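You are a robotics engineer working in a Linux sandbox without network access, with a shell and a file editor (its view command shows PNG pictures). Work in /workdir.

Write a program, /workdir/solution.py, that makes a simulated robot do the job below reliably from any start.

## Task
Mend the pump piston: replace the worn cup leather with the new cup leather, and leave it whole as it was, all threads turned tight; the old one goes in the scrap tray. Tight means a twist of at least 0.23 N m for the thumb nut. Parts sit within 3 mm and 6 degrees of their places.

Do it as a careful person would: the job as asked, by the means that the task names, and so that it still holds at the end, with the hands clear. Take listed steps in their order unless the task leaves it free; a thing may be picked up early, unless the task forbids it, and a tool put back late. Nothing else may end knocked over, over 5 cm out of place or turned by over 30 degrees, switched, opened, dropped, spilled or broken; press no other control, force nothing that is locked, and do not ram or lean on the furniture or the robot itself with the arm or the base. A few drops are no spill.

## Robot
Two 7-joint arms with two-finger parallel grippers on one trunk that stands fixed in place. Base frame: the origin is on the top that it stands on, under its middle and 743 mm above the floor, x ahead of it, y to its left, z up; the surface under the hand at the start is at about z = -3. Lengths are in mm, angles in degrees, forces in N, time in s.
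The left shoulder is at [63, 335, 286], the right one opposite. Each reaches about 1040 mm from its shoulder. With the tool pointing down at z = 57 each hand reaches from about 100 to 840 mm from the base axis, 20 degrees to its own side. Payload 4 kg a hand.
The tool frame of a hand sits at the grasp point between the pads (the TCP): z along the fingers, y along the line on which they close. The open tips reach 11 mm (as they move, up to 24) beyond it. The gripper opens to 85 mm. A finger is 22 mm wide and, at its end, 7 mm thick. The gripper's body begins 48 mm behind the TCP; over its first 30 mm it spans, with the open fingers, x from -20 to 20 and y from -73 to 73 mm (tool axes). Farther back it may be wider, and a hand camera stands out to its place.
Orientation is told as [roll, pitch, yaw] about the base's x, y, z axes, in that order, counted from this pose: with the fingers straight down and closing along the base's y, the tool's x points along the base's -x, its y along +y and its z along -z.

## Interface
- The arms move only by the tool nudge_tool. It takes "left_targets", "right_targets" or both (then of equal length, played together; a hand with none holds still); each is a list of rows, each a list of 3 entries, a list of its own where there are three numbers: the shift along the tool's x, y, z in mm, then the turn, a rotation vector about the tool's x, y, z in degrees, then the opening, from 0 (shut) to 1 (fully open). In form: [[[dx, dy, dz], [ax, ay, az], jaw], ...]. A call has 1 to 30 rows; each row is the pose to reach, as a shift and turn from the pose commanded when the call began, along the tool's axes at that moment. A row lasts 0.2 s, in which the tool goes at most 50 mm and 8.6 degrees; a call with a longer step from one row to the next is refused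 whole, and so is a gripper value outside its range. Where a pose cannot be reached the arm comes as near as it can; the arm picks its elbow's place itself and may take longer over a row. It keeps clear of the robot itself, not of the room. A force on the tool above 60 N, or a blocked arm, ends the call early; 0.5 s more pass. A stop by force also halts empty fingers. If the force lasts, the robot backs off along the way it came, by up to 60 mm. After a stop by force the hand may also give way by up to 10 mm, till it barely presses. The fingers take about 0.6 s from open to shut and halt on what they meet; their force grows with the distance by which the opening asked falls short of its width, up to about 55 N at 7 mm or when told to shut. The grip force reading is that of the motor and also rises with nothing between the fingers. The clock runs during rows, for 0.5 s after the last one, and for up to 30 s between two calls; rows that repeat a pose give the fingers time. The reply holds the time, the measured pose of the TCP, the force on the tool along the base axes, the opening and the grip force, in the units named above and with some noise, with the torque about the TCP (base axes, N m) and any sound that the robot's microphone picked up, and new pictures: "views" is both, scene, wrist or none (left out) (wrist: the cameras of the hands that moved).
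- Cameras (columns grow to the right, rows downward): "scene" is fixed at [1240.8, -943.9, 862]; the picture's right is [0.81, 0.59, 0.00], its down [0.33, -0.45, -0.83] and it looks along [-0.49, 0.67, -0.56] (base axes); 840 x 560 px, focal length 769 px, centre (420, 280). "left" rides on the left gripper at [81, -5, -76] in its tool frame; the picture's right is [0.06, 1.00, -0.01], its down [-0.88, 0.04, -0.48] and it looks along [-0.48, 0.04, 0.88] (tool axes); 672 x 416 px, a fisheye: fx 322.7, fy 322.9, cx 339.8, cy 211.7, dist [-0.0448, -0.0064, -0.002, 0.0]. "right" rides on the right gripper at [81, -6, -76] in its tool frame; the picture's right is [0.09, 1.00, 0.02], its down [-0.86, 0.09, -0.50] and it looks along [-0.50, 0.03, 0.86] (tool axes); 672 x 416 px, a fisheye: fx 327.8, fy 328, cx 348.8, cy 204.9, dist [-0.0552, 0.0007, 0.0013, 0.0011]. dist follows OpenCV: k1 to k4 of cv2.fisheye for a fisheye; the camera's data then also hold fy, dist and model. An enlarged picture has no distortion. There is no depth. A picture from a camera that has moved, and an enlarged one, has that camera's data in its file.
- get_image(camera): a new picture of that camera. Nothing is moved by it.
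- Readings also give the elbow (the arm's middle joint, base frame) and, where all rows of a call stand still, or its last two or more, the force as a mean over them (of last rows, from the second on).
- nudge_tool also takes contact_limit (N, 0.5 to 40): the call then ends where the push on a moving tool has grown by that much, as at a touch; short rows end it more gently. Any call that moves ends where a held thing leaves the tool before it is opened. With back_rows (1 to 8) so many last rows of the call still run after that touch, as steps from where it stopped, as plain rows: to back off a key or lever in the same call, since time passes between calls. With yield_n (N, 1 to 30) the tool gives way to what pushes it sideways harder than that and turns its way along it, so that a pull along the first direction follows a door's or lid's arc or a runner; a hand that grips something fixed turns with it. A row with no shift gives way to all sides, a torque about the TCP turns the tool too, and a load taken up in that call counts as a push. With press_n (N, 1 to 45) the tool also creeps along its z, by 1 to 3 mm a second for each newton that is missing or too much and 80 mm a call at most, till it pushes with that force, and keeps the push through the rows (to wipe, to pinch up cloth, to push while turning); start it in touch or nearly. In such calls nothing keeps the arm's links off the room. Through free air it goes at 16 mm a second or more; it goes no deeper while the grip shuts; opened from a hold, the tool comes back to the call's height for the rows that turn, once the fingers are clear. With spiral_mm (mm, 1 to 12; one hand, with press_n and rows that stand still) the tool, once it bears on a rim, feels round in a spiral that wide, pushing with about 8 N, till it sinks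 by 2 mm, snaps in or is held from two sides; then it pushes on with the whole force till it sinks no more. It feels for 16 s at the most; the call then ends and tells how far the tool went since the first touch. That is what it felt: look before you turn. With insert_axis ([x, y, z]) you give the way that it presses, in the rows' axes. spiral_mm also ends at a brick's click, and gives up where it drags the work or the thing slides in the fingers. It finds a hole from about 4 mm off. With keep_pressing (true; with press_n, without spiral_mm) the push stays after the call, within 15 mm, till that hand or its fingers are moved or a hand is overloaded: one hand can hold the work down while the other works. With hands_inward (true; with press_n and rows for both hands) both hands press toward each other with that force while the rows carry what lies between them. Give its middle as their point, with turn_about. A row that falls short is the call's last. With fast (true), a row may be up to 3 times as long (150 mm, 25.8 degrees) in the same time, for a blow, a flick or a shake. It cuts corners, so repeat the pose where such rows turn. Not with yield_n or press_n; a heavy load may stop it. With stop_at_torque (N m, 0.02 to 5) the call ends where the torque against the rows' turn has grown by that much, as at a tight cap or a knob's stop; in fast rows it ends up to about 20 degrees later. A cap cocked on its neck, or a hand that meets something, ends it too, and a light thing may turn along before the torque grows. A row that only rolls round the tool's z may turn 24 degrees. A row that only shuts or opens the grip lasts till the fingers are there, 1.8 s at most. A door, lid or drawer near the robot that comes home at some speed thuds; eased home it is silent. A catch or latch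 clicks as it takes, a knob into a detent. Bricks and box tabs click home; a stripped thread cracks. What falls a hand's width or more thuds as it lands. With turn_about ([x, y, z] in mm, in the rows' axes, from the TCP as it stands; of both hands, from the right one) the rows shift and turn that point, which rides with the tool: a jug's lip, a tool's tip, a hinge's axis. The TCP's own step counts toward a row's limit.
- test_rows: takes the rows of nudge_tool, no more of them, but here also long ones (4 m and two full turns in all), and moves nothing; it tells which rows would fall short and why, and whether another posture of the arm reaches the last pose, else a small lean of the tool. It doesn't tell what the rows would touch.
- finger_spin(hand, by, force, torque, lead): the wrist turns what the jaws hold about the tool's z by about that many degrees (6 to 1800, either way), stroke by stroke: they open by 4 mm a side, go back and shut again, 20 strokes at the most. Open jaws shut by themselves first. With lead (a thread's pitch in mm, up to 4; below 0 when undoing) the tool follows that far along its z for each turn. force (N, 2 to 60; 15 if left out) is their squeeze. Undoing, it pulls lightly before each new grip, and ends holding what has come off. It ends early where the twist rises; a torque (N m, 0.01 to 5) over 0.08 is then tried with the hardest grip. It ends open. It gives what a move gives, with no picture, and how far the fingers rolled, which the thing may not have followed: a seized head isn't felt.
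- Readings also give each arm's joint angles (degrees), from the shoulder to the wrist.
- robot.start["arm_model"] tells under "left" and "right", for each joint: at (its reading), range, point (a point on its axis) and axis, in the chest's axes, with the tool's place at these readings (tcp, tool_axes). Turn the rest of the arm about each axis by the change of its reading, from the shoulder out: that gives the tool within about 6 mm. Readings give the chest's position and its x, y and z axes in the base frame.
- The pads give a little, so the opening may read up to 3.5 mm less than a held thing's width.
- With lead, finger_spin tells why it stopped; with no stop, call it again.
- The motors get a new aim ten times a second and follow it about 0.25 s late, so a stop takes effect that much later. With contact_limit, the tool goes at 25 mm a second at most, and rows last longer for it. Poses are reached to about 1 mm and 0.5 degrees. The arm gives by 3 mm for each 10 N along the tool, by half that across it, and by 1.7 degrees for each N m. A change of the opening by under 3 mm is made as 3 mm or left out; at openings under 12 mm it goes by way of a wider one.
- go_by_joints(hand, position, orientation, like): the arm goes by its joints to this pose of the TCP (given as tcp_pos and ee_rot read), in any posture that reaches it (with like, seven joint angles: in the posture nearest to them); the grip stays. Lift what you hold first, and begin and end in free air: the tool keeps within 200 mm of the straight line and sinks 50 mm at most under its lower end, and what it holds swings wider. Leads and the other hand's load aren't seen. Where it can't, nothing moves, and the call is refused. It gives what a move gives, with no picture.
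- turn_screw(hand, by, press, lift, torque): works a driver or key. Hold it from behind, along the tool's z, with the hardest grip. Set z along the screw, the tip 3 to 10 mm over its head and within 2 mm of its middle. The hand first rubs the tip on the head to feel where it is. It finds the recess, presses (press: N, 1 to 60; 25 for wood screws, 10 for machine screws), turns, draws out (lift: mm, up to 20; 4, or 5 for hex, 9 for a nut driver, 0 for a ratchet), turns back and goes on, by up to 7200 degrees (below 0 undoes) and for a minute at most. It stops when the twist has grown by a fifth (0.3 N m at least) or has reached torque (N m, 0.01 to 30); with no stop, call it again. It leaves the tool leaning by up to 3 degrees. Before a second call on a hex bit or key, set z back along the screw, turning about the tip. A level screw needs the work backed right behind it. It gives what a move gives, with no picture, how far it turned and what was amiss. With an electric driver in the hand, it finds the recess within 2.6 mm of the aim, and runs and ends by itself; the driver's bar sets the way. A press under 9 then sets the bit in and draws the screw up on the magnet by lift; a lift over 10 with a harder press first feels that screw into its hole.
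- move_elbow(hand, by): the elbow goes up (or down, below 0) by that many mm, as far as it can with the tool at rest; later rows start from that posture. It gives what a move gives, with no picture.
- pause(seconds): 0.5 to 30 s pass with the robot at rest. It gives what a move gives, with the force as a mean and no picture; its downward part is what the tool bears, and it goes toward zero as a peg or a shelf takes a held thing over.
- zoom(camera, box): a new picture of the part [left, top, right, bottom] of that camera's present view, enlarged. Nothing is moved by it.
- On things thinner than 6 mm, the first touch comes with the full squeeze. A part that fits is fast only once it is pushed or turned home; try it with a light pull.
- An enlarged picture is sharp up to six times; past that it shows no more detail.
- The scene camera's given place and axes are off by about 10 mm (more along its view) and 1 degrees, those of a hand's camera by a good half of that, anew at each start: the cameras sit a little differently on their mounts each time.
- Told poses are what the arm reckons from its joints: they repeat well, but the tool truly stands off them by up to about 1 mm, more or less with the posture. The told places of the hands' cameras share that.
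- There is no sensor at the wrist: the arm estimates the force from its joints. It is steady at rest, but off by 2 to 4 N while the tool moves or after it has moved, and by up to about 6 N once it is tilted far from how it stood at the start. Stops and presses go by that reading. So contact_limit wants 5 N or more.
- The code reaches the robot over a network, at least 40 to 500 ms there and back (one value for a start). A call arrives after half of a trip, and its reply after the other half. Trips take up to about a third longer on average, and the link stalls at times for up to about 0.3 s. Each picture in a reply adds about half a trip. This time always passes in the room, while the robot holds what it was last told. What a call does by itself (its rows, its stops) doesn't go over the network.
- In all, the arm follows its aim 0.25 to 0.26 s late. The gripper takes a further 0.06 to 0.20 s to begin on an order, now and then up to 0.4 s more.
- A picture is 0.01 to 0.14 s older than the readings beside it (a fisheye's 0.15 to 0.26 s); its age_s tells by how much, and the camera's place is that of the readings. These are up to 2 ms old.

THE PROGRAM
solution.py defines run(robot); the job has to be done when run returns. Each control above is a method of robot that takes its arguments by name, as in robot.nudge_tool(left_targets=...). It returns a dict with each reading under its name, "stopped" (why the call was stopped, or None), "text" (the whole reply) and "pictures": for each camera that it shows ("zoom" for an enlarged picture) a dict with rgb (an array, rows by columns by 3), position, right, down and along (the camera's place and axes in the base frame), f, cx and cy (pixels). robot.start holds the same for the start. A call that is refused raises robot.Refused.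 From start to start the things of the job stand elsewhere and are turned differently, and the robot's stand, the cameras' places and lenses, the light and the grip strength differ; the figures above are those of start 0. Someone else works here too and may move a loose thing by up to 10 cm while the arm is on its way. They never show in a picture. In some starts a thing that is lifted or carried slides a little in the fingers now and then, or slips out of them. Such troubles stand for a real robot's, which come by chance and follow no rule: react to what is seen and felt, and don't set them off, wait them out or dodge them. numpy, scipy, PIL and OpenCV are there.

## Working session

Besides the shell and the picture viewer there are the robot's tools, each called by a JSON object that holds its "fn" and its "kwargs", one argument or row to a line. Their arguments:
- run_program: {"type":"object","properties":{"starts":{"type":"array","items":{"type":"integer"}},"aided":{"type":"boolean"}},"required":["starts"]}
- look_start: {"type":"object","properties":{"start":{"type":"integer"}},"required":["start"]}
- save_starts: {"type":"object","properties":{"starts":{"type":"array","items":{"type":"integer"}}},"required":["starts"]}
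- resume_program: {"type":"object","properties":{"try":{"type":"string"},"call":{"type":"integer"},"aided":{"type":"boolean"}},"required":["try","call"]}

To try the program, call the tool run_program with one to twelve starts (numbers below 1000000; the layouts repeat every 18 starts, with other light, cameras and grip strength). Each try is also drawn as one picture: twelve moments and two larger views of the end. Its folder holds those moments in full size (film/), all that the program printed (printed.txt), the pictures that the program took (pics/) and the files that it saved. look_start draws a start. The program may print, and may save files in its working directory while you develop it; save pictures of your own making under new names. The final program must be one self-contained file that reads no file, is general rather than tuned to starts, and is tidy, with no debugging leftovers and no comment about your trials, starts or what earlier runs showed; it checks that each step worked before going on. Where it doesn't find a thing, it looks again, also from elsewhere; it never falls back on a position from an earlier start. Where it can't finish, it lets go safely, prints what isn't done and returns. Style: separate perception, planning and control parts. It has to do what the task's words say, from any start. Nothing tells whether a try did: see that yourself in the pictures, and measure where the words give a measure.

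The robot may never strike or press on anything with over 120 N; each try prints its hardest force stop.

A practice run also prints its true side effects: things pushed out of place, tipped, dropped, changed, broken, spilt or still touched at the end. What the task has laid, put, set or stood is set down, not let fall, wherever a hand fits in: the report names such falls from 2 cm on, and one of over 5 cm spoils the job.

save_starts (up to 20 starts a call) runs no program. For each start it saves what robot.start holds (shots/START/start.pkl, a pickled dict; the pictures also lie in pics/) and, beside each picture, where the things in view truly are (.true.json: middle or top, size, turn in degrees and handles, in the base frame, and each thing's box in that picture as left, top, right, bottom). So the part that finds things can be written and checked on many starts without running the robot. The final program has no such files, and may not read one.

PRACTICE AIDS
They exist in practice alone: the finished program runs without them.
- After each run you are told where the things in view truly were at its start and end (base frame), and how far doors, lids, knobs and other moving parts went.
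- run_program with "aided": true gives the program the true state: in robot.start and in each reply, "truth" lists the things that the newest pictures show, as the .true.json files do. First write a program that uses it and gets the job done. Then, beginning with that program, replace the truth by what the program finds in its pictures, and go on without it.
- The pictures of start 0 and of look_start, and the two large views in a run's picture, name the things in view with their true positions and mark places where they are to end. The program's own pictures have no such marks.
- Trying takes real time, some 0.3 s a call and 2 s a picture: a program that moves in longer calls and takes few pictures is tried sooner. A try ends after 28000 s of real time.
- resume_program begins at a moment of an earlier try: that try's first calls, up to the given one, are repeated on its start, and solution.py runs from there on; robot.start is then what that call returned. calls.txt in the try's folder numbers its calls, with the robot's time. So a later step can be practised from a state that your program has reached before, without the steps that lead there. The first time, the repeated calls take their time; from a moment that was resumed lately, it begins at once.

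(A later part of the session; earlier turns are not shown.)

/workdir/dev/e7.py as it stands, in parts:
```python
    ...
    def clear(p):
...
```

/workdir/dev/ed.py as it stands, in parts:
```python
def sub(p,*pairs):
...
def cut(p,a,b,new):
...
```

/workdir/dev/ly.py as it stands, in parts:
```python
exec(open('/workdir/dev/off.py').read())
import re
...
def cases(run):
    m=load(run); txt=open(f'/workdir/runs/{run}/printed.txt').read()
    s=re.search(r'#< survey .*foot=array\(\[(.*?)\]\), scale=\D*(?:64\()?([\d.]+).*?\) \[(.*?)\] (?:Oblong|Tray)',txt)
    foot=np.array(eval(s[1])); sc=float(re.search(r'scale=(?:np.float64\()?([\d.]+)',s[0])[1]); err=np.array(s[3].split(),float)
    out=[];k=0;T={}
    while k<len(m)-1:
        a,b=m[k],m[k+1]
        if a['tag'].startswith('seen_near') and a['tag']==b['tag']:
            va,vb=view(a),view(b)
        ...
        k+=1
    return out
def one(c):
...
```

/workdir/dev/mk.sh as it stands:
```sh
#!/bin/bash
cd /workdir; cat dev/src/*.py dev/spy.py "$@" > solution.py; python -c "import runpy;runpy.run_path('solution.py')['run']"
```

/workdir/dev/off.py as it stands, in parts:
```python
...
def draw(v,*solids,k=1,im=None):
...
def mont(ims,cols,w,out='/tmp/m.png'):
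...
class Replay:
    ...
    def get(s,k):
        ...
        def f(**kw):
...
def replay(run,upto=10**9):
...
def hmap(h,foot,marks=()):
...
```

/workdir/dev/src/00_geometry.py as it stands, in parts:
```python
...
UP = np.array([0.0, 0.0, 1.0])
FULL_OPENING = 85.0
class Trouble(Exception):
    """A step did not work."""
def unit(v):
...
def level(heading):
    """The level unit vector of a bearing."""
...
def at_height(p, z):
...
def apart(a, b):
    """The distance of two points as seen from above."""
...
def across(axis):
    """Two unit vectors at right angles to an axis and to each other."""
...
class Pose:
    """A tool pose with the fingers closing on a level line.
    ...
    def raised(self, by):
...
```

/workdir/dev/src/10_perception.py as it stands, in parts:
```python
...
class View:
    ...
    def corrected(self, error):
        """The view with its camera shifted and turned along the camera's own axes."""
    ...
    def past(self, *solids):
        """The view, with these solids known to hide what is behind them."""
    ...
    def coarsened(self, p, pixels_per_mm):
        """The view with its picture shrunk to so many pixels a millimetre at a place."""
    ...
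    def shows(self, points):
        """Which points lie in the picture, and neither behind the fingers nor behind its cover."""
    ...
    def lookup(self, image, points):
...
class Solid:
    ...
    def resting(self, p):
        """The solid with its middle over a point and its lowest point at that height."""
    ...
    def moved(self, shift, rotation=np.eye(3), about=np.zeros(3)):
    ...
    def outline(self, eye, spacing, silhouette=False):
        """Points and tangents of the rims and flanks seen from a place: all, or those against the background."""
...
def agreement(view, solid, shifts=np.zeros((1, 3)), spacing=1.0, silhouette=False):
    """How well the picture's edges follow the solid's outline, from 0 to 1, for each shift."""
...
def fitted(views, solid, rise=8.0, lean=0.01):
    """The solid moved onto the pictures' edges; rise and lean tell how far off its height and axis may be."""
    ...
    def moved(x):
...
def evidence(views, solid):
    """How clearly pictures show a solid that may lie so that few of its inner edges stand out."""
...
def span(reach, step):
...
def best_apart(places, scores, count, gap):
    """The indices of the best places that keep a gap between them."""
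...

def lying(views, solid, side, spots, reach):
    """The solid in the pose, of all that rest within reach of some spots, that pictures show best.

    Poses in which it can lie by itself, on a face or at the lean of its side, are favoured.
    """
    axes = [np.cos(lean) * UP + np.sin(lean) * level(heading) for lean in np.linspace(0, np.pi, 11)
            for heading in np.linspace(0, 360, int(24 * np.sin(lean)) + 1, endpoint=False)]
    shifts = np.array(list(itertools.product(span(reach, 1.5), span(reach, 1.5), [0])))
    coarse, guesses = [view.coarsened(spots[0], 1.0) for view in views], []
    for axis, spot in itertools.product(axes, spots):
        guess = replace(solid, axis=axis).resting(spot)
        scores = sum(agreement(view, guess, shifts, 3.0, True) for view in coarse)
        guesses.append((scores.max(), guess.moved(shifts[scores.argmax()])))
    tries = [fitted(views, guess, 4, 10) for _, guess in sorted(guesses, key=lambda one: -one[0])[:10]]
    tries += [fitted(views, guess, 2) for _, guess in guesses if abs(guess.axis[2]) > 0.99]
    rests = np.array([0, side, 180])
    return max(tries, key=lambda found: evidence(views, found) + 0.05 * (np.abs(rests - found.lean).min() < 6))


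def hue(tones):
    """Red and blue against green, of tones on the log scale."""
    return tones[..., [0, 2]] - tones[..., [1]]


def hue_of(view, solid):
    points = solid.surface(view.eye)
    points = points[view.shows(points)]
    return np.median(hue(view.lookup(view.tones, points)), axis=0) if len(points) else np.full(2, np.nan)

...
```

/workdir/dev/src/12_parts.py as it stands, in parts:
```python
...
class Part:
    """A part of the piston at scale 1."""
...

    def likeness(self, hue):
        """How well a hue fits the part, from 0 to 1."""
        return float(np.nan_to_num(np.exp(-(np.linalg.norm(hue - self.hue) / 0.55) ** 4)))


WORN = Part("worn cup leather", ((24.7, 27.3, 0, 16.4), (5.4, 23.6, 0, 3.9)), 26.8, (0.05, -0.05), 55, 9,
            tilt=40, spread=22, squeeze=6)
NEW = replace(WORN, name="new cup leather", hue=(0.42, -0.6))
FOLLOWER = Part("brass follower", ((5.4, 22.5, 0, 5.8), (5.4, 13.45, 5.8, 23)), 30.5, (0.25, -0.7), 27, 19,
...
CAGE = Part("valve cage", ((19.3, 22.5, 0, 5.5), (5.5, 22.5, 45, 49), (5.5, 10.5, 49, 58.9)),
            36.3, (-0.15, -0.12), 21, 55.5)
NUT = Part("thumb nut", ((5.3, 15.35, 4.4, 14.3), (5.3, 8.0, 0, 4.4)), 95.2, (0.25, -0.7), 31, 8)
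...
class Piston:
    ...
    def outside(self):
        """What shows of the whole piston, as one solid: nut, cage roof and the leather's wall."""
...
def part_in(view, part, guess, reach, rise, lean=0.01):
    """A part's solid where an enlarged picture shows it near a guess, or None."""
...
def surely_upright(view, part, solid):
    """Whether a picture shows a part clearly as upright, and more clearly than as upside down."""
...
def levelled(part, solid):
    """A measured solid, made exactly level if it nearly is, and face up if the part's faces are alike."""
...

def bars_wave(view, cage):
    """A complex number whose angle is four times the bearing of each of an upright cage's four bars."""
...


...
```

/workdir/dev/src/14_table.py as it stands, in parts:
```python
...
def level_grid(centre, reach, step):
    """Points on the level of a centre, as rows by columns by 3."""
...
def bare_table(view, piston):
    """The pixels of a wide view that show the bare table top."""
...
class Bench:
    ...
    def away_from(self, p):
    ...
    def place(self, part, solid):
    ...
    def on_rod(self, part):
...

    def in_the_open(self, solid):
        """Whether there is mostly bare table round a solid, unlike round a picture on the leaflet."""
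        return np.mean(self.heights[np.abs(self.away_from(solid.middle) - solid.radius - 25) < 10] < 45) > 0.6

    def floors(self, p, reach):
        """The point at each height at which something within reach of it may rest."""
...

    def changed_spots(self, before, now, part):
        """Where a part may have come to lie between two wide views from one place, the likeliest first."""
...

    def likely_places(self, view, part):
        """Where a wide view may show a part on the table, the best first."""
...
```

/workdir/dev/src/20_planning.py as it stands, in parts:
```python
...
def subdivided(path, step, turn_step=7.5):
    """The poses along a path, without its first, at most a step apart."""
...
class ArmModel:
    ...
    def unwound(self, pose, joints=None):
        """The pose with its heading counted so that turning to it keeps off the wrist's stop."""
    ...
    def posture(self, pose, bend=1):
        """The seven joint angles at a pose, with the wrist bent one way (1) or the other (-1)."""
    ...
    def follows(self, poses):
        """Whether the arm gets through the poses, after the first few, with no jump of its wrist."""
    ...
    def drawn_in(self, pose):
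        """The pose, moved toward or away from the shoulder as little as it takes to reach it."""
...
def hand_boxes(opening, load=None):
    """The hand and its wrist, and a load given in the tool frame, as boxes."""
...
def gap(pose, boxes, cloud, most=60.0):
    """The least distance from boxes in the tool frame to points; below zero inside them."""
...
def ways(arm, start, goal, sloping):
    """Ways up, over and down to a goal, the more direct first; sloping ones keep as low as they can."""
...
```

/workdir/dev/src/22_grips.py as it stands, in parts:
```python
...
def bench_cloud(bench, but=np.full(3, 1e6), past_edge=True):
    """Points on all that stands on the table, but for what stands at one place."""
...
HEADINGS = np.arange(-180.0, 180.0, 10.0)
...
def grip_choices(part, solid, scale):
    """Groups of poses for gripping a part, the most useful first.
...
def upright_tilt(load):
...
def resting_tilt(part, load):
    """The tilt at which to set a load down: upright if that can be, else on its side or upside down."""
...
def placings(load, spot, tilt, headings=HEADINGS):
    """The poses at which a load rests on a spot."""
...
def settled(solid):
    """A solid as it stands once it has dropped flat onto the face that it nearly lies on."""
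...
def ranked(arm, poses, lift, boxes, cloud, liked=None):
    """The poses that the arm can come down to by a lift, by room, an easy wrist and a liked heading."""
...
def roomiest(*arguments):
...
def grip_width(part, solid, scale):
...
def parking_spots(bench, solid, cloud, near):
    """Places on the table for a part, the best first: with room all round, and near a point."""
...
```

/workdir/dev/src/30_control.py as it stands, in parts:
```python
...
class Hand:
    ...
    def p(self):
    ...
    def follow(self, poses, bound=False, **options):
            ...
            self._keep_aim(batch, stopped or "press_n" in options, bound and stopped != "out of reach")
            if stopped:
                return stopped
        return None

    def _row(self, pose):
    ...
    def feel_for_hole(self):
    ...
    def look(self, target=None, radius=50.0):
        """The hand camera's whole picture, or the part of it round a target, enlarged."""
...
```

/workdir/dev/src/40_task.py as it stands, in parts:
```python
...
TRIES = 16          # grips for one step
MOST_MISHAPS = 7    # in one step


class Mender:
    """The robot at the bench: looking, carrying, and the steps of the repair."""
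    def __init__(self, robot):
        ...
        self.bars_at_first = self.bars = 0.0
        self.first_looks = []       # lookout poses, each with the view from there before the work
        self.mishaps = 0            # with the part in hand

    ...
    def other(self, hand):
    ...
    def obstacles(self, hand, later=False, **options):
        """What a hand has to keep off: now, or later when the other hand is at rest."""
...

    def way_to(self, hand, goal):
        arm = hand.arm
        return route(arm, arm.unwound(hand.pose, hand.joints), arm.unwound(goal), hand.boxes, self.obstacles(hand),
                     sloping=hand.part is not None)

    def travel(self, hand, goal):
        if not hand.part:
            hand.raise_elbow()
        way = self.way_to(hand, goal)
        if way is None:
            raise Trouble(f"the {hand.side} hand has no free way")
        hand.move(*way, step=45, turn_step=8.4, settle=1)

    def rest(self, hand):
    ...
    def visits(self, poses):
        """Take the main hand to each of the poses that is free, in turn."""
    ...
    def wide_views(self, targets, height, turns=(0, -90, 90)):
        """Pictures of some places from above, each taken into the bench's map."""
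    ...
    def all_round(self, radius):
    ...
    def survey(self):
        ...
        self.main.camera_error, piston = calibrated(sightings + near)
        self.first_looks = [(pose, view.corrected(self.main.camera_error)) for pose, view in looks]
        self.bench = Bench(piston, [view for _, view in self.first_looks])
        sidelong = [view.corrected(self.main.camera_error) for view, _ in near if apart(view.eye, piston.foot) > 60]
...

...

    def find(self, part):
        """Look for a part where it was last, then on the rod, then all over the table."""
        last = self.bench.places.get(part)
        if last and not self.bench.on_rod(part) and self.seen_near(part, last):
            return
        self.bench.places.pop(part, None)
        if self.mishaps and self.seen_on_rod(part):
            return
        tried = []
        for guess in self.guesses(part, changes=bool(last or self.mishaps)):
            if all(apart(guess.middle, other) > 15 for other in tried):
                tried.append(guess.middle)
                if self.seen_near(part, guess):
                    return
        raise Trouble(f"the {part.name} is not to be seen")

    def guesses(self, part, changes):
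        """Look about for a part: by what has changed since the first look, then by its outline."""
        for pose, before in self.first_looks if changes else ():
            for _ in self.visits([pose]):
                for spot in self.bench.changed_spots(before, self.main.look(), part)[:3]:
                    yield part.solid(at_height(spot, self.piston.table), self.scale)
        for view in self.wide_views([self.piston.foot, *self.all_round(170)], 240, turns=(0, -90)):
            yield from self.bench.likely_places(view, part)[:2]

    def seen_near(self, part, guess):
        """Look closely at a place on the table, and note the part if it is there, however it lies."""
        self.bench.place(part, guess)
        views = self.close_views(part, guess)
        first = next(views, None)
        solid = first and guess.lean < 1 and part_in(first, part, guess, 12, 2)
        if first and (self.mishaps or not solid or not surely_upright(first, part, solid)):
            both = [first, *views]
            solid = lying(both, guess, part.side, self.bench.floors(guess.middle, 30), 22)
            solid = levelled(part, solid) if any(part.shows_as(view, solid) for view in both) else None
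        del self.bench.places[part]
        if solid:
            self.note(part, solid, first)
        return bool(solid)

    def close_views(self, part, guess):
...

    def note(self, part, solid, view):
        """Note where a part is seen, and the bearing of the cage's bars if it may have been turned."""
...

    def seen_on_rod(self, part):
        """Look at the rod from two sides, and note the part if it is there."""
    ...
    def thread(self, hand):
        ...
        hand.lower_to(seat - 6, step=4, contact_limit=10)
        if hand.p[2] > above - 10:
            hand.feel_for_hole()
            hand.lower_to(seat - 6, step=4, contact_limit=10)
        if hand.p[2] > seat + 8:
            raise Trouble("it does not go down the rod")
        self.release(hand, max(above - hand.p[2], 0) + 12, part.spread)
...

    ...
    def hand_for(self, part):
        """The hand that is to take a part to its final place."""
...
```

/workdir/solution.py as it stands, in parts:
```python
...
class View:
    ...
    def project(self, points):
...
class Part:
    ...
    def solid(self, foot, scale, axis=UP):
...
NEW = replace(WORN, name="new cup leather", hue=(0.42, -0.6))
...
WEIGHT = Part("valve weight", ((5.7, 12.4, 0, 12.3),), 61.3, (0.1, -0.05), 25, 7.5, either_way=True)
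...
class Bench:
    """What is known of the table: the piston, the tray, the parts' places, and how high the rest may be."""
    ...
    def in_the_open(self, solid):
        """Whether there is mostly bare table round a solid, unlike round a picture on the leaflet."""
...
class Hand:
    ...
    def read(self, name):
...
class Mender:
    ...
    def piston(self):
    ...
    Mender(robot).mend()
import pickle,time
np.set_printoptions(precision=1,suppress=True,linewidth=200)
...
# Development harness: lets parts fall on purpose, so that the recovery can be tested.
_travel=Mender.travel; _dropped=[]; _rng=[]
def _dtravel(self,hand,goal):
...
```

View /tmp/m.png

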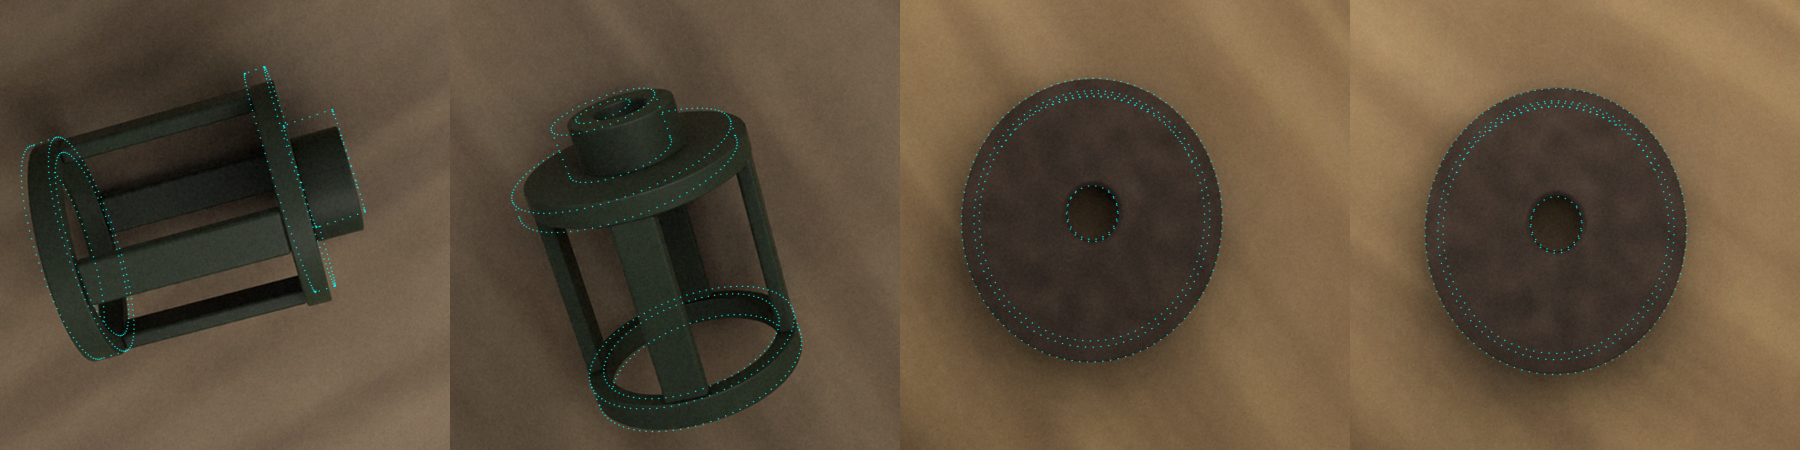

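```bash
cd /workdir && cat > /tmp/t.py <<'EOF'
exec(open('dev/off.py').read())
exec(open('solution.py').read().split('import pickle,time')[0])
np.set_printoptions(precision=2,suppress=True,linewidth=200)
import re
def callof(run,pat,k=0):
    return int(re.findall(pat+r'.* call (\d+)',open(f'runs/{run}/printed.txt').read().split('#DROP')[-1])[k])
ims=[]
for run,part in (('023_start17',NEW),('023_start16',WEIGHT)):
    n=callof(run,'#> seen_near')
    got=[]; f=Bench.changed_spots
    def g(self,before,now,part): r=f(self,before,now,part); got.append((before,now,r)); return r
    Bench.changed_spots=g
    M=replay(run,n); Bench.changed_spots=f
    c=np.array(M.robot.T[part.name]['centre']); print(run,n,c,M.bench.in_the_open(part.solid(c,1.)),[r for _,_,r in got])
    pickle.dump((M.bench.heights,),open('/tmp/h.pkl','wb'))
    b,v,r=got[-1]
    for w in (b,v):
        im=draw(w); cv2.circle(im,tuple(np.int32(w.project(c))),30,(0,255,255),1); ims.append(im)
    ims.append(hmap(M.bench.heights,M.piston.foot,[(c,28)])[110:-110])
mont(ims,3,600)
EOF
python /tmp/t.py
```

```text
worn cup leather: the right hand was stopped: stopped in row 3 (right hand): the held thing left the tool; the commanded pose is now the measured one
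diverged at 247 zoom nudge_tool
023_start17 260 [395. -98. 139.] True []Traceback (most recent call last):
  File "/tmp/t.py", line 16, in <module>
    b,v,r=got[-1]
          ~~~^^^^
IndexError: list index out of range
```

View /tmp/m.png

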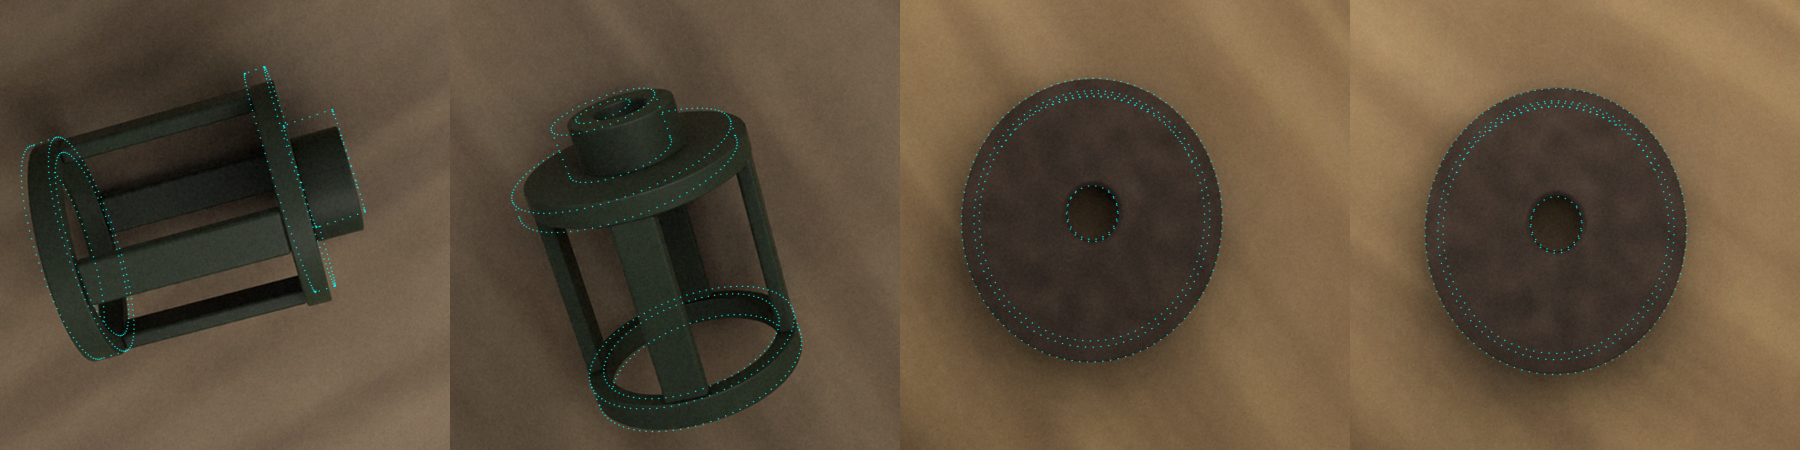

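```bash
cd /workdir && ls runs/023_start17; mkdir -p dev/sols; cp solution.py dev/sols/023.py; cat > dev/rp.py <<'EOF'
# exec after setting RUN: gives replay(RUN,upto) with the code of that run
exec(open('/workdir/dev/off.py').read())
import re,io,contextlib,os
_p=f'/workdir/runs/{RUN}/solution.py'
exec(open(_p if os.path.exists(_p) else f'/workdir/dev/sols/{RUN[:3]}.py').read())
np.set_printoptions(precision=2,suppress=True,linewidth=200)
Replay.tag=''
def callof(run,pat,k=0,after='#DROP'):
    return int(re.findall(pat+r'.* call (\d+)',open(f'/workdir/runs/{run}/printed.txt').read().split(after)[-1])[k])
_replay=replay
def replay(run,upto=10**9):
    for l in ('_dropped','_rng'):
        if l in globals(): globals()[l].clear()
    with contextlib.redirect_stdout(io.StringIO()) as o: M=_replay(run,upto)
    if 'diverged' in o.getvalue(): print(o.getvalue()[-200:])
    return M
EOF
cat > /tmp/t.py <<'EOF'
RUN='023'
exec(open('dev/rp.py').read())
ims=[]
for run,part in (('023_start17',NEW),('023_start16',WEIGHT)):
    n=callof(run,'#> seen_near')
    got=[]; f=Bench.changed_spots
    def g(self,before,now,part): r=f(self,before,now,part); got.append((before,now,r)); return r
    Bench.changed_spots=g
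    M=replay(run,n); Bench.changed_spots=f
    c=np.array(M.robot.T[part.name]['centre']); print(run,n,c,M.bench.in_the_open(part.solid(c,1.)),[r for _,_,r in got])
    b,v,r=got[-1]
    for w in (b,v):
        im=draw(w); cv2.circle(im,tuple(np.int32(w.project(c))),30,(0,255,255),1); ims.append(im)
    ims.append(hmap(M.bench.heights,M.piston.foot,[(c,28)])[110:-110])
mont(ims,3,600)
EOF
python /tmp/t.py
```

```text
calls.txt
film
film.png
meta.pkl
pics
printed.txt
replies.pkl
solution.py
023_start17 260 [302. 114.  28.] True [[array([288.7 ,   2.06,   9.16]), array([393.7 ,  -0.94,   9.16]), array([612.7 ,  41.06,   9.16]), array([234.7 , 104.06,   9.16]), array([507.7 ,  -6.94,   9.16]), array([ 432.7 , -243.94,    9.16]), array([585.7 ,   5.06,   9.16])]]
023_start16 158 [ 746. -134.    5.] True [[array([ 679.35, -254.03,    8.91]), array([1009.35,  -83.03,    8.91]), array([ 964.35, -104.03,    8.91]), array([763.35, -74.03,   8.91]), array([868.35, -74.03,   8.91])], [array([871.35, -68.03,   8.91]), array([1009.35,  -83.03,    8.91]), array([ 742.35, -137.03,    8.91]), array([ 403.35, -140.03,    8.91]), array([ 964.35, -104.03,    8.91]), array([ 673.35, -257.03,    8.91])]]
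```

View /tmp/m.png

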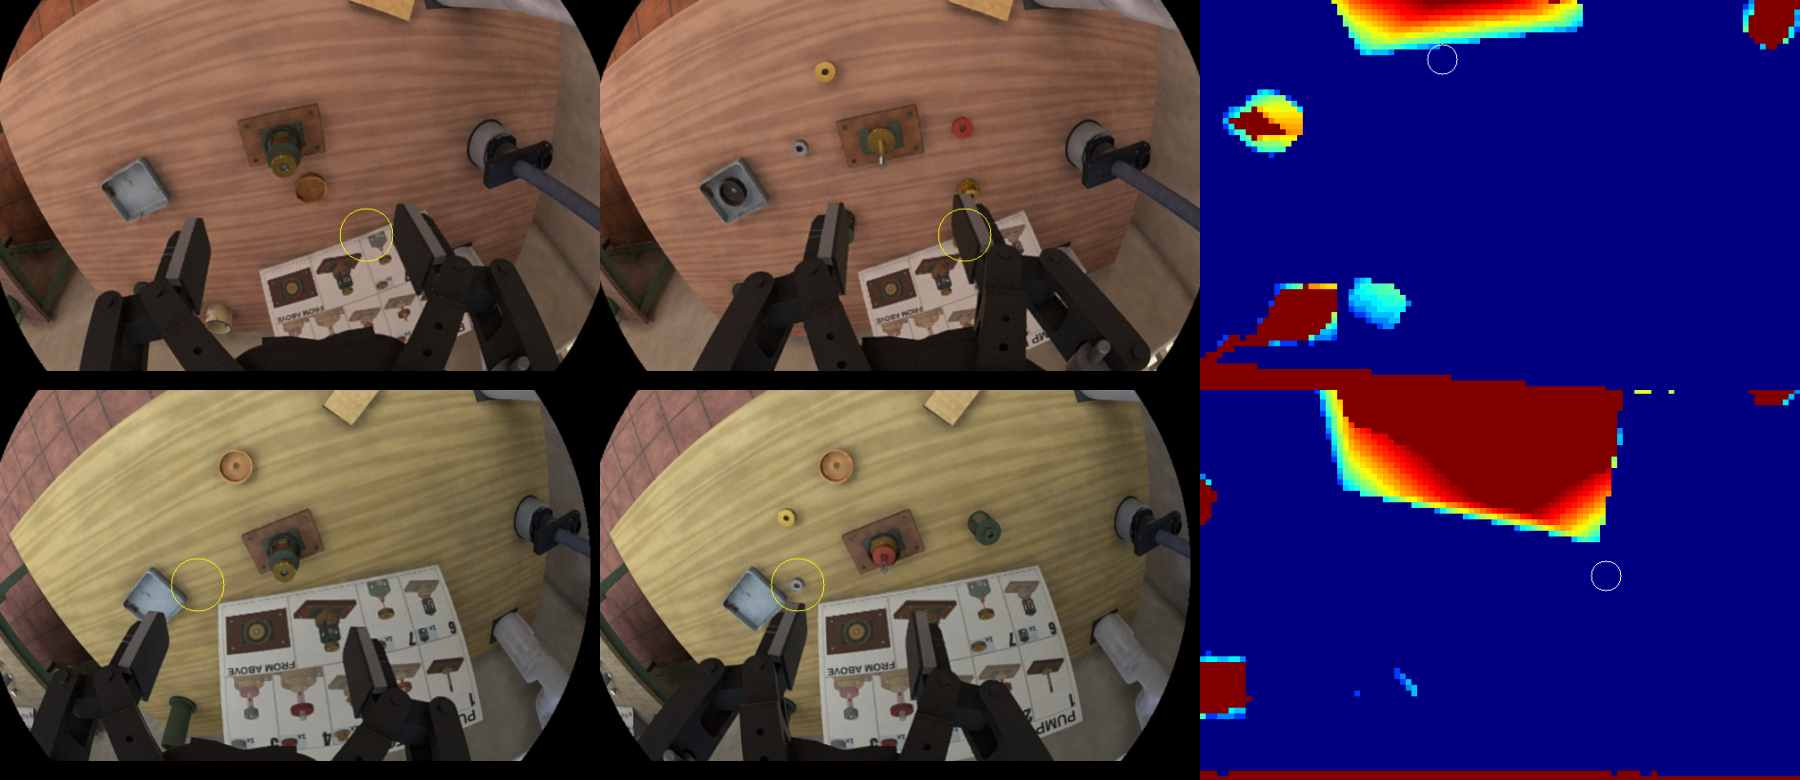

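```bash
cd /workdir && rm -r dev/sols; cat > /tmp/t.py <<'EOF'
RUN='023_start13'
exec(open('dev/rp.py').read())
f=route; bad=[]
def route(*a,**k):
    r=f(*a,**k)
    if r is None: bad.append(a)
    return r
M=replay(RUN,158)
arm,start,goal,boxes,cloud=bad[-1]; print(start,goal,gap(start,boxes,cloud),gap(goal,boxes,cloud),arm.posture(start),arm.posture(goal))
for way in list(ways(arm,start,goal,False))[:4]:
    way = [arm.drawn_in(pose) if pose.p[2] > min(start.p[2], goal.p[2]) + 30 else pose for pose in subdivided([start, *way, goal], 30.0, 15.0)]
    print(arm.follows(way),[int(gap(p,boxes,cloud,20)) for p in way]); k=np.argmin([gap(p,boxes,cloud,20) for p in way]); print(way[k],[gap(way[k],boxes,c) for c in (M.body,M.right.cloud,bench_cloud(M.bench))])
EOF
python /tmp/t.py & cat > /tmp/t2.py <<'EOF'
RUN='023_start4'
exec(open('dev/rp.py').read())
f=Mender.park
def park(self,hand):
    if self.mishaps: raise End()
    f(self,hand)
Mender.park=park
self=replay(RUN); hand=self.right
part, load, taker = hand.part, hand.load, self.hand_for(hand.part)
cloud, later = self.obstacles(hand), self.obstacles(taker, later=True)
print(hand.pose,hand.joints,upright_tilt(load),resting_tilt(part,load))
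for spot in parking_spots(self.bench, load, cloud, hand.p)[:8]:
    poses = placings(load, spot, resting_tilt(part, load)); o=[]
    for pose in ranked(hand.arm, poses, 25, hand.boxes, cloud, hand.pose.heading):
        solid = settled(load.moved(pose.p, pose.axes))
        boxes = hand_boxes(grip_width(part, solid, self.scale) + part.spread)
        o.append((int(pose.heading),bool(roomiest(taker.arm, grip_choices(part, solid, self.scale)[0], 60, boxes, later)),bool(self.way_to(hand, pose.raised(25)))))
        if len(o)>4: break
    print(spot,o)
EOF
python /tmp/t2.py; wait
```

```text
Pose(p=array([  71.5, -119.9,  370.2]), heading=np.float64(-214.59982546698615), tilt=-0.10000015230859392) Pose(p=array([ 223.01, -249.1 ,   99.5 ]), heading=np.float64(-60.0), tilt=0) 15.813174715053854 37.357439018753524 [ 88.6   18.72   0.    72.11   0.08  89.11 126.  ] [ 74.28  50.15   0.    67.58  -0.    62.26 -14.28]
True [15, 20, 20, 20, 20, 20, 8, -3, -7, -6, 0, 10, 2, 3, 3, 5, 11, 14, 18, 20, 20, 20]
Pose(p=array([ 174.88, -218.37,  370.  ]), heading=np.float64(-102.1635887637235), tilt=np.float64(-0.0272727688114347)) [60.0, -7.806172812939055, 60.0]
True [15, 15, 20, 20, 20, 20, 20, 4, -2, 0, -6, 4, 2, 3, 5, 10, 12, 17, 20, 20, 20]
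Pose(p=array([ 190.39, -229.05,  330.  ]), heading=np.float64(-88.10905917581566), tilt=np.float64(-0.018181845874289795)) [44.052649886571835, -6.393517462384864, 60.0]
True [15, 15, 15, 20, 20, 20, 20, 17, 5, -1, 0, -1, 7, 3, 5, 11, 13, 18, 20, 20, 20]
Pose(p=array([ 159.93, -207.28,  290.  ]), heading=np.float64(-116.21811835163133), tilt=np.float64(-0.036363691748579605)) [14.140763343931269, -1.4428138383892843, 60.0]
True [15, 15, 15, 15, 15, 20, 20, 20, 20, 12, -1, -1, 1, 2, 7, 9, 12, 14, 20, 20, 20, 20]
Pose(p=array([ 159.93, -207.28,  250.  ]), heading=np.float64(-116.21811835163133), tilt=np.float64(-0.036363691748579605)) [-1.7079629265499818, 0.9960353034115741, 27.101756875187036]
Pose(p=array([ 630.78, -349.16,   47.76]), heading=49.95625000279526, tilt=-40.0436855365909) [ 13.6  77.6  13.3  29.6  13.4 103.6  42.4] 139.9 49.900000000000006
[ 592.63 -329.13   -4.32] [(-120, False, True), (-110, False, True), (-100, False, True), (-90, False, True), (-80, False, True)]
[ 622.95 -298.81   -4.32] [(-110, False, True), (-100, False, True), (-90, False, True), (-50, False, True), (-60, False, True)]
[ 557.5  -353.72   -4.32] [(-130, False, True), (-120, False, True), (-110, False, True), (-100, False, True), (-90, False, True)]
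[ 569.49 -301.55   -4.32] [(-120, False, True), (-110, False, True), (-100, False, True), (-60, False, True), (-90, False, True)]
[ 595.37 -275.67   -4.32] [(-110, False, True), (-100, False, True), (-90, False, True), (-50, False, True)]
[ 647.54 -263.68   -4.32] [(-90, False, True), (-100, False, True), (-40, False, True), (-80, False, True), (-50, False, True)]
[ 539.5  -322.55   -4.32] [(-130, False, True), (-120, False, True), (-110, False, True), (-100, False, True), (-90, False, True)]
[ 616.37 -245.68   -4.32] [(-100, False, True), (-90, False, True), (-40, False, True)]
```

```bash
cd /workdir && cat > /tmp/e.py <<'EOF'
exec(open('dev/ed.py').read())
cut('10_perception.py','def lying(','def hue(','''def lying(views, solid, side, spots, reach):
    """The solid in the pose, of all that rest within reach of some spots, that pictures show best.

    Poses in which it can lie by itself, on a face or at the lean of its side, are favoured.
    """
    coarse = [view.coarsened(spots[0], 1.0) for view in views]

    def best_first(axes, spots, reach):
        shifts = np.array(list(itertools.product(span(reach, 1.5), span(reach, 1.5), [0])))
        found = []
        for axis, spot in itertools.product(axes, spots):
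            guess = replace(solid, axis=axis).resting(spot)
            scores = sum(agreement(view, guess, shifts, 3.0, True) for view in coarse)
            found.append((scores.max(), guess.moved(shifts[scores.argmax()])))
        return [guess for _, guess in sorted(found, key=lambda one: -one[0])]

    guesses = best_first([np.cos(lean) * UP + np.sin(lean) * level(heading) for lean in np.linspace(0, np.pi, 11)
                          for heading in np.linspace(0, 360, int(24 * np.sin(lean)) + 1, endpoint=False)], spots, reach)
    tries = [fitted(views, guess, 2) for guess in guesses if abs(guess.axis[2]) > 0.99]
    nods = np.array(list(itertools.product(span(0.1, 0.1), repeat=2)))
    for guess in guesses[:10]:
        axes = unit(guess.axis + nods @ np.array(across(guess.axis)))
        tries.append(fitted(views, best_first(axes, [at_height(guess.middle, guess.lowest)], 5)[0], 4, 10))
    rests = np.array([0, side, 180])
    return max(tries, key=lambda found: evidence(views, found) + 0.05 * (np.abs(rests - found.lean).min() < 6))


''')
sub('12_parts.py',
('''WORN = Part("worn cup leather", ((24.7, 27.3, 0, 16.4), (5.4, 23.6, 0, 3.9)), 26.8, (0.05, -0.05), 55, 9,
            tilt=40, spread=22, squeeze=6)''','''WORN = Part("worn cup leather", ((24.7, 27.3, 0, 16.4), (5.4, 23.6, 0, 3.9), (23, 25.5, 0.3, 3.6)),
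            26.8, (0.08, -0.07), 55, 9, tilt=40, spread=22, squeeze=6)'''),
('hue=(0.42, -0.6)','hue=(0.4, -0.55)'),('(-0.15, -0.12)','(-0.11, -0.15)'))
cut('14_table.py','    def changed_spots(','    def likely_places(','''    def changed_spots(self, pairs, part):
        """Where a part may have come to lie, the likeliest first; each pair is two wide views from one place."""
        grid = level_grid(self.piston.foot + 10 * UP, 480, 3.0)
        points = grid.reshape(-1, 3)
        known = [replace(solid, tubes=np.array([(0, solid.radius + 5, -3, solid.height + 4)]))
                 for solid in (self.piston.outside(), *self.places.values())]
        changes = []
        for before, now in pairs:
            tones = now.lookup(now.tones, grid)
            change = tones - before.lookup(before.tones, grid)
            change = np.linalg.norm(change - ndimage.median_filter(change, (25, 25, 1)), axis=2).clip(0, 0.5)
            change *= (before.shows(points) & now.past(*known).shows(points)).reshape(change.shape)
            change *= part.likeness(hue(tones)) * (1 - 0.6 * now.lookup(bare_table(now, self.piston), grid))
            changes.append(ndimage.gaussian_filter(ndimage.grey_opening(change, 3), 3))
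        scores = np.average(np.sort(changes, axis=0)[-2:], axis=0, weights=[3, 1]).ravel()
        return [points[k] for k in best_apart(points, scores, 10, 45)
                if scores[k] > 0.03 and self.in_the_open(part.solid(points[k], 1.0), 0.3)]

''')
sub('14_table.py',
('''    def in_the_open(self, solid):
        """Whether there is mostly bare table round a solid, unlike round a picture on the leaflet."""
        return np.mean(self.heights[np.abs(self.away_from(solid.middle) - solid.radius - 25) < 10] < 45) > 0.6
''','''    def in_the_open(self, solid, share=0.6):
        """Whether there is a share of bare table round a solid, unlike round a picture on the leaflet."""
        return np.mean(self.heights[np.abs(self.away_from(solid.middle) - solid.radius - 25) < 10] < 45) > share
'''))
sub('12_parts.py',
('''        """How well a hue fits the part, from 0 to 1."""
        return float(np.nan_to_num(np.exp(-(np.linalg.norm(hue - self.hue) / 0.55) ** 4)))''',
'''        """How well hues fit the part, from 0 to 1."""
        return np.nan_to_num(np.exp(-(np.linalg.norm(hues - self.hue, axis=-1) / 0.55) ** 4))'''),
('def likeness(self, hue):','def likeness(self, hues):'))
cut('40_task.py','    def way_to(','    def travel(','''    def way_to(self, hand, goal):
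        """A free way to a goal, direct or through the rest pose; None if there is none."""
        arm, cloud = hand.arm, self.obstacles(hand)
        start, goal = arm.unwound(hand.pose, hand.joints), arm.unwound(goal)
        for stops in (start, goal), (start, arm.rest, goal):
            legs = [route(arm, a, b, hand.boxes, cloud, hand.part is not None) for a, b in zip(stops, stops[1:])]
            if all(legs):
                return sum(legs, [])
        return None

''')
cut('40_task.py','    def find(self','    def note(self','''    def find(self, part):
        """Look for a part where it was last, on the rod, and all over the table, till it shows beyond doubt."""
        last = None if self.bench.on_rod(part) else self.bench.places.get(part)
        self.bench.places.pop(part, None)
        if self.mishaps and not last and self.seen_on_rod(part):
            return
        tried, best = [], Sighting()
        for guess in self.guesses(part, last):
            if all(apart(guess.middle, other) > 15 for other in tried):
                tried.append(guess.middle)
                best = max(best, self.look_at(part, guess), key=lambda sighting: sighting.evidence)
                if best.evidence > SURE:
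                    break
        if best.evidence < DOUBTFUL:
            raise Trouble(f"the {part.name} is not to be seen")
        self.note(part, best.solid, best.view)

    def guesses(self, part, last):
        """Places for a part: its last, those that have changed since the first look, those with its outline."""
        if last:
            yield last
        self.main.opening = FULL_OPENING
        poses = self.visits(self.first_looks if last or self.mishaps else ())
        pairs = [(self.first_looks[pose], self.main.look()) for pose in poses]
        for spot in self.bench.changed_spots(pairs, part)[:5] if len(pairs) > 1 else ():
            yield part.solid(at_height(spot, self.piston.table), self.scale)
        for view in self.wide_views([self.piston.foot, *self.all_round(170)], 240, turns=(0, -90)):
            yield from self.bench.likely_places(view, part)[:2]

    def look_at(self, part, guess):
        """What a close look shows of a part near a guess, however it lies."""
        views = self.close_views(part, guess)
        first = next(views, None)
        if first is None:
            return Sighting()
        if guess.lean < 1 and not self.mishaps:
            solid = part_in(first, part, guess, 12, 2)
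            if solid and surely_upright(first, part, solid):
                return Sighting(1.0, solid, first)
        return fallen_part_in([first, *views], part, guess, self.bench.floors(guess.middle, 30))

    def close_views(self, part, guess):
        """Enlarged pictures of a guessed place from close by, the second at right angles to the first."""
        hand, liked = self.main, None
        self.rest(self.other(hand))
        hand.opening = self.scale * part.width + part.spread
        cloud = self.obstacles(hand)
        over = at_height(guess.middle, guess.lowest + self.scale * part.pinch)
        cover = [self.piston.stand, self.piston.rod, *self.bench.places.values()]
        for _ in range(2):
            options = ([Pose(over + height * UP, heading, tilt) for heading in HEADINGS] for height, tilt in
                       ((95 if self.mishaps else 65, 0), (145, 0), (145, 40), (240, 0), (340, 0)))
            pose = next(filter(None, (roomiest(hand.arm, poses, 30, hand.boxes, cloud, liked) for poses in options)), None)
            if pose is None:
                return
            self.travel(hand, pose)
            liked = pose.heading + 90
            yield hand.look(guess.middle, max(guess.radius, guess.height / 2) + 30).past(*cover)

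''')
sub('40_task.py',
('''MOST_MISHAPS = 7    # in one step
''','''MOST_MISHAPS = 7    # in one step
SURE = 0.66         # evidence for a part that ends the search
DOUBTFUL = 0.45     # the least that counts if the search finds nothing better
'''),
('''        self.first_looks = []       # lookout poses, each with the view from there before the work''',
'''        self.first_looks = {}       # for each lookout pose, the view from there before the work'''),
('''[(pose, view.corrected(self.main.camera_error)) for pose, view in looks]
        self.bench = Bench(piston, [view for _, view in self.first_looks])''','''{pose: view.corrected(self.main.camera_error) for pose, view in looks}
        self.bench = Bench(piston, self.first_looks.values())'''),
('''        if hand.p[2] > above - 10:
            hand.feel_for_hole()''','''        if hand.p[2] > seat + 8:
            hand.feel_for_hole()'''))
sub('12_parts.py',('''def bars_wave(''','''@dataclass(frozen=True)
class Sighting:
    """How clearly a part showed, in what pose, and in which view."""
    evidence: float = 0.0
    solid: Solid = None
    view: View = None


def fallen_part_in(views, part, guess, spots):
    """The best sighting of a part that rests anyhow near one of some spots."""
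    solid = lying(views, guess, part.side, spots, 24)
    likeness = max(part.likeness(hue_of(view, solid)) for view in views)
    return Sighting(evidence(views, solid) * min(1, 1.2 * likeness), levelled(part, solid), views[0])


def bars_wave('''))
sub('30_control.py',
('''            if stopped:
                return stopped
        return None
''','''            if stopped and "left the tool" in stopped and self.grips:
                reached = np.argmin([np.linalg.norm(pose.p - self.p) + np.linalg.norm(self._row(pose)[1]) for pose in batch])
                poses = batch[reached:] + poses
            elif stopped:
                return stopped
        return None
'''))
EOF
python /tmp/e.py; grep -n "left the tool" runs/0[12]*/printed.txt | sed -E 's/.*runs.//; s/nudge.* w / w /; s/ j \[.*stopped in/ /; s/: the held.*//' | head -40;  time OMP_NUM_THREADS=1 python dev/ly.py 023_start{5,10,16} 022_start{9,13}
```

```text
021_start2/printed.txt:88:   w 0.0 59.8  row 5 (right hand)
021_start2/printed.txt:142:   w 0.0 43.8  row 15 (right hand)
021_start2/printed.txt:411:   w 0.0 59.5  row 10 (right hand)
022_start9/printed.txt:103:   w 0.0 74.0  row 5 (right hand)
022_start9/printed.txt:275:   w 0.0 71.4  row 8 (right hand)
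023_start17/printed.txt:215:   w 53.5 5.7  row 2 (right hand)
023_start17/printed.txt:216:   w 53.5 6.6  row 3 (right hand)
023_start17/printed.txt:217:#! worn cup leather: the right hand was stopped: stopped in row 3 (right hand)
023_start17/printed.txt:219:   w 42.4 0.1  row 1 (right hand)
022_start13 26 rubber ev 0.48 sil [0.47 0.59] all [0.34 0.41] lean 93 hue [ 0.66 -0.22] like 0.97 true 169 err 10.4 off 14
023_start10 54 worn c ev 0.49 sil [0.63 0.46] all [0.39 0.33] lean 28 hue [ 0.17 -0.15] like 1.00 true 180 err 10.6 off 30
022_start13 24 rubber ev 0.63 sil [0.54 0.7 ] all [0.56 0.75] lean 13 hue [ 0.59 -0.21] like 0.94 true 169 err 1.0 off 9
023_start5 56 cage ev 0.66 sil [0.65 0.69] all [0.62 0.65] lean 90 hue [-0.   -0.21] like 1.00 true 90 err 1.5 off 12
023_start5 51 cage ev 0.68 sil [0.67 0.73] all [0.63 0.66] lean 90 hue [-0.07 -0.2 ] like 1.00 true 90 err 1.6 off 1
022_start9 21 cage ev 0.72 sil [0.71 0.75] all [0.69 0.71] lean 90 hue [ 0.04 -0.27] like 0.99 true 90 err 1.7 off 17
023_start16 20 thumb  ev 0.75 sil [0.76 0.75] all [0.72 0.73] lean 0 hue [ 0.2  -0.64] like 1.00 true 0 err 0.1 off 15
022_start13 19 thumb  ev 0.75 sil [0.75 0.77] all [0.73 0.72] lean 0 hue [ 0.18 -0.72] like 1.00 true 0 err 0.7 off 7
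023_start10 24 thumb  ev 0.76 sil [0.79 0.75] all [0.79 0.68] lean 0 hue [ 0.33 -0.64] like 1.00 true 0 err 1.8 off 1
023_start10 20 thumb  ev 0.77 sil [0.76 0.8 ] all [0.74 0.76] lean 180 hue [ 0.34 -0.64] like 1.00 true 180 err 1.2 off 6
023_start10 49 worn c ev 0.77 sil [0.92 0.93] all [0.4  0.43] lean 177 hue [ 0.17 -0.14] like 1.00 true 180 err 0.8 off 8
023_start10 32 worn c ev 0.77 sil [0.92 0.91] all [0.41 0.44] lean 176 hue [ 0.17 -0.14] like 1.00 true 180 err 0.8 off 8
022_start9 23 cage ev 0.78 sil [0.78 0.81] all [0.74 0.72] lean 0 hue [-0.06 -0.19] like 1.00 true 0 err 1.7 off 3
023_start10 22 thumb  ev 0.79 sil [0.68 0.91] all [0.71 0.84] lean 90 hue [ 0.36 -0.63] like 1.00 true 90 err 2.3 off 4
023_start5 49 cage ev 0.79 sil [0.9  0.84] all [0.63 0.61] lean 8 hue [-0.08 -0.18] like 1.00 true 180 err 9.5 off 17
022_start9 45 worn c ev 0.86 sil [0.88 0.89] all [0.76 0.85] lean 1 hue [ 0.08 -0.08] like 1.00 true 0 err 1.4 off 26
023_start5 29 new cu ev 0.87 sil [0.9  0.83] all [0.91 0.87] lean 1 hue [ 0.37 -0.44] like 1.00 true 0 err 1.7 off 9
023_start5 19 brass  ev 0.90 sil [0.92 0.95] all [0.82 0.78] lean 0 hue [ 0.21 -0.61] like 1.00 true 0 err 1.5 off 4
022_start9 33 brass  ev 0.91 sil [0.92 0.96] all [0.83 0.84] lean 0 hue [ 0.32 -0.86] like 0.99 true 0 err 2.0 off 8
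022_start9 28 brass  ev 0.92 sil [0.96 0.95] all [0.87 0.85] lean 1 hue [ 0.32 -0.85] like 0.99 true 0 err 1.7 off 7
023_start5 38 rubber ev 0.94 sil [0.95 0.92] all [0.95 0.93] lean 179 hue [ 0.79 -0.1 ] like 1.00 true 0 err 2.0 off 4
negatives 15 positives 21
023_start5 68 cage ev 0.61 sil [0.66 0.71] all [0.42 0.47] lean 9 hue [ 0.04 -0.03] like 0.98
023_start16 29 weight ev 0.60 sil [0.56 0.65] all [0.56 0.65] lean 90 hue [ 0.08 -0.22] like 0.99
023_start16 27 weight ev 0.57 sil [0.66 0.44] all [0.66 0.59] lean 89 hue [ 0.06 -0.18] like 1.00
023_start5 70 cage ev 0.56 sil [0.63 0.59] all [0.45 0.42] lean 9 hue [ 0.04 -0.04] like 0.99
023_start16 25 weight ev 0.55 sil [0.62 0.45] all [0.62 0.55] lean 88 hue [ 0.04 -0.17] like 1.00
023_start10 34 worn c ev 0.41 sil [0.34 0.45] all [0.34 0.55] lean 78 hue [ 0.17 -0.26] like 0.98
023_start10 51 worn c ev 0.35 sil [0.46 0.34] all [0.2  0.23] lean 62 hue [ 0.   -0.22] like 0.99
023_start10 40 worn c ev 0.34 sil [0.33 0.49] all [0.16 0.23] lean 73 hue [ 0.01 -0.25] like 0.99
023_start10 44 worn c ev 0.34 sil [0.36 0.45] all [0.18 0.24] lean 107 hue [ 0.05 -0.26] like 0.99
023_start10 36 worn c ev 0.33 sil [0.53 0.2 ] all [0.34 0.14] lean 42 hue [ 0.01 -0.22] like 0.99
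real	1m19.749s
user	2m20.657s
sys	0m7.634s
```

```bash
cd /workdir && sed -n '218,232p' runs/023_start17/printed.txt | sed -E 's/ +nudge_//; s/, /,/g' | cut -c1-230; grep -h -A8 '#> grip .*leather' runs/02[13]*/printed.txt | grep -E ' w (4|5|6)[0-9]\.[0-9] [0-9]+\.[0-9] ' | sed -E 's/.* w ([0-9.]+ [0-9.]+) .*/\1/' | tr '\n' '|'
```

```text
#> free_hands  call 205 cpu 24
 478.8 542 l [510.3,330.0,370.1] [0.2,-0.1,179.9] F [0.2,-1.6,-2.3] T -0.06 w 42.4 0.1 j [9,19,14,72,-5,90,4] stopped in row 1 (right hand): the held thing left the tool; the commanded pose is now the measured one 
 481.9 545 r [406.8,-127.9,153.8] [0.3,40.0,-39.6] F [0.2,1.9,-0.4] T 0.13 w 53.5 0.1 j [-16,48,-41,91,-5,70,122]  
 487.5 550 r [407.3,-128.3,65.9] [0.0,39.9,-39.8] F [1.6,0.8,0.3] T 0.91 w 50.9 56.8 j [-14,57,-38,93,-1,61,125] stopped in row 25 (right hand): the force on the tool changed by as much as was asked; the commanded pose now  
 488.9 551 r [406.8,-127.7,65.8] [0.0,39.9,-39.8] F [1.62,2.63,-1.39] T 0.44 w 61.2 0.1 j [-14,57,-38,93,-1,61,124]  
 491.0 553 r [407.2,-127.7,160.6] [0.0,39.8,-39.7] F [-0.1,1.7,-0.4] T 0.08 w 61.2 0.1 j [-16,48,-42,91,-4,71,121]  
#> find_tray  call 210 cpu 24
  move_e 493.3 554 r [406.9,-127.5,160.7] [0.0,39.9,-39.7] F [1.6,1.4,-0.5] T 0.21 w 61.2 0.0 j [4,40,-7,92,-26,77,142]  ['right hand out of reach,approached as far as the arm can: row 1']
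 500.1 559 r [652.1,-132.3,329.9] [0.0,-0.1,-161.5] F [-1.97,1.52,-0.37] T 0.01 w 61.2 0.1 j [23,50,22,26,-18,106,5]  
  move_e 501.8 562 r [652.1,-132.3,329.9] [0.0,-0.1,-161.5] F [-2.4,1.7,-0.5] T 0.01 w 61.2 0.1 j [23,50,22,26,-18,106,5]  ['right hand out of reach,approached as far as the arm can: row 1']
 506.0 565 r [675.4,-200.4,329.8] [-0.1,-0.2,108.5] F [-0.42,0.98,-1.6] T 0.0 w 61.2 0.1 j [18,51,31,24,-25,108,-77]  
#> find worn cup leather call 216 cpu 24
#> seen_on_rod worn cup leather call 216 cpu 24
  move_e 508.4 568 r [675.4,-200.5,329.9] [-0.2,-0.1,108.5] F [-1.3,0.3,-1.7] T 0.0 w 61.2 0.1 j [16,51,20,24,-16,107,-79]  ['right hand out of reach,approached as far as the arm can: row 1']
 515.3 572 r [402.4,-124.3,215.6] [0.0,-0.1,-148.9] F [-0.3,1.6,-1.7] T 0.1 w 61.2 0.2 j [29,18,-3,103,1,59,-1]  
49.9 10.1|49.9 10.4|49.9 10.0|49.9 10.3|54.5 9.7|54.5 9.8|54.5 9.9|54.5 14.3|54.5 13.8|54.5 13.6|55.2 12.7|55.2 12.8|54.8 16.2|56.9 8.1|56.9 7.7|56.9 7.6|56.9 8.4|56.9 7.9|56.9 8.5|49.6 10.8|49.6 11.1|49.6 11.3|49.6 10.8|46.7 0.0|46.7 0.0|46.7 0.1|40.0 0.2|53.5 5.7|53.5 6.6|54.0 10.1|54.0 9.8|54.0 9.5|54.0 9.5|53.5 6.8|53.5 6.4|53.5 6.2|53.5 6.6|52.0 0.1|52.0 0.0|52.0 0.0|50.0 10.3|50.0 10.1|50.0 10.1|50.4 11.5|50.4 11.6|50.4 10.7|50.4 11.0|50.0 10.7|50.0 10.6|50.0 10.7|
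```

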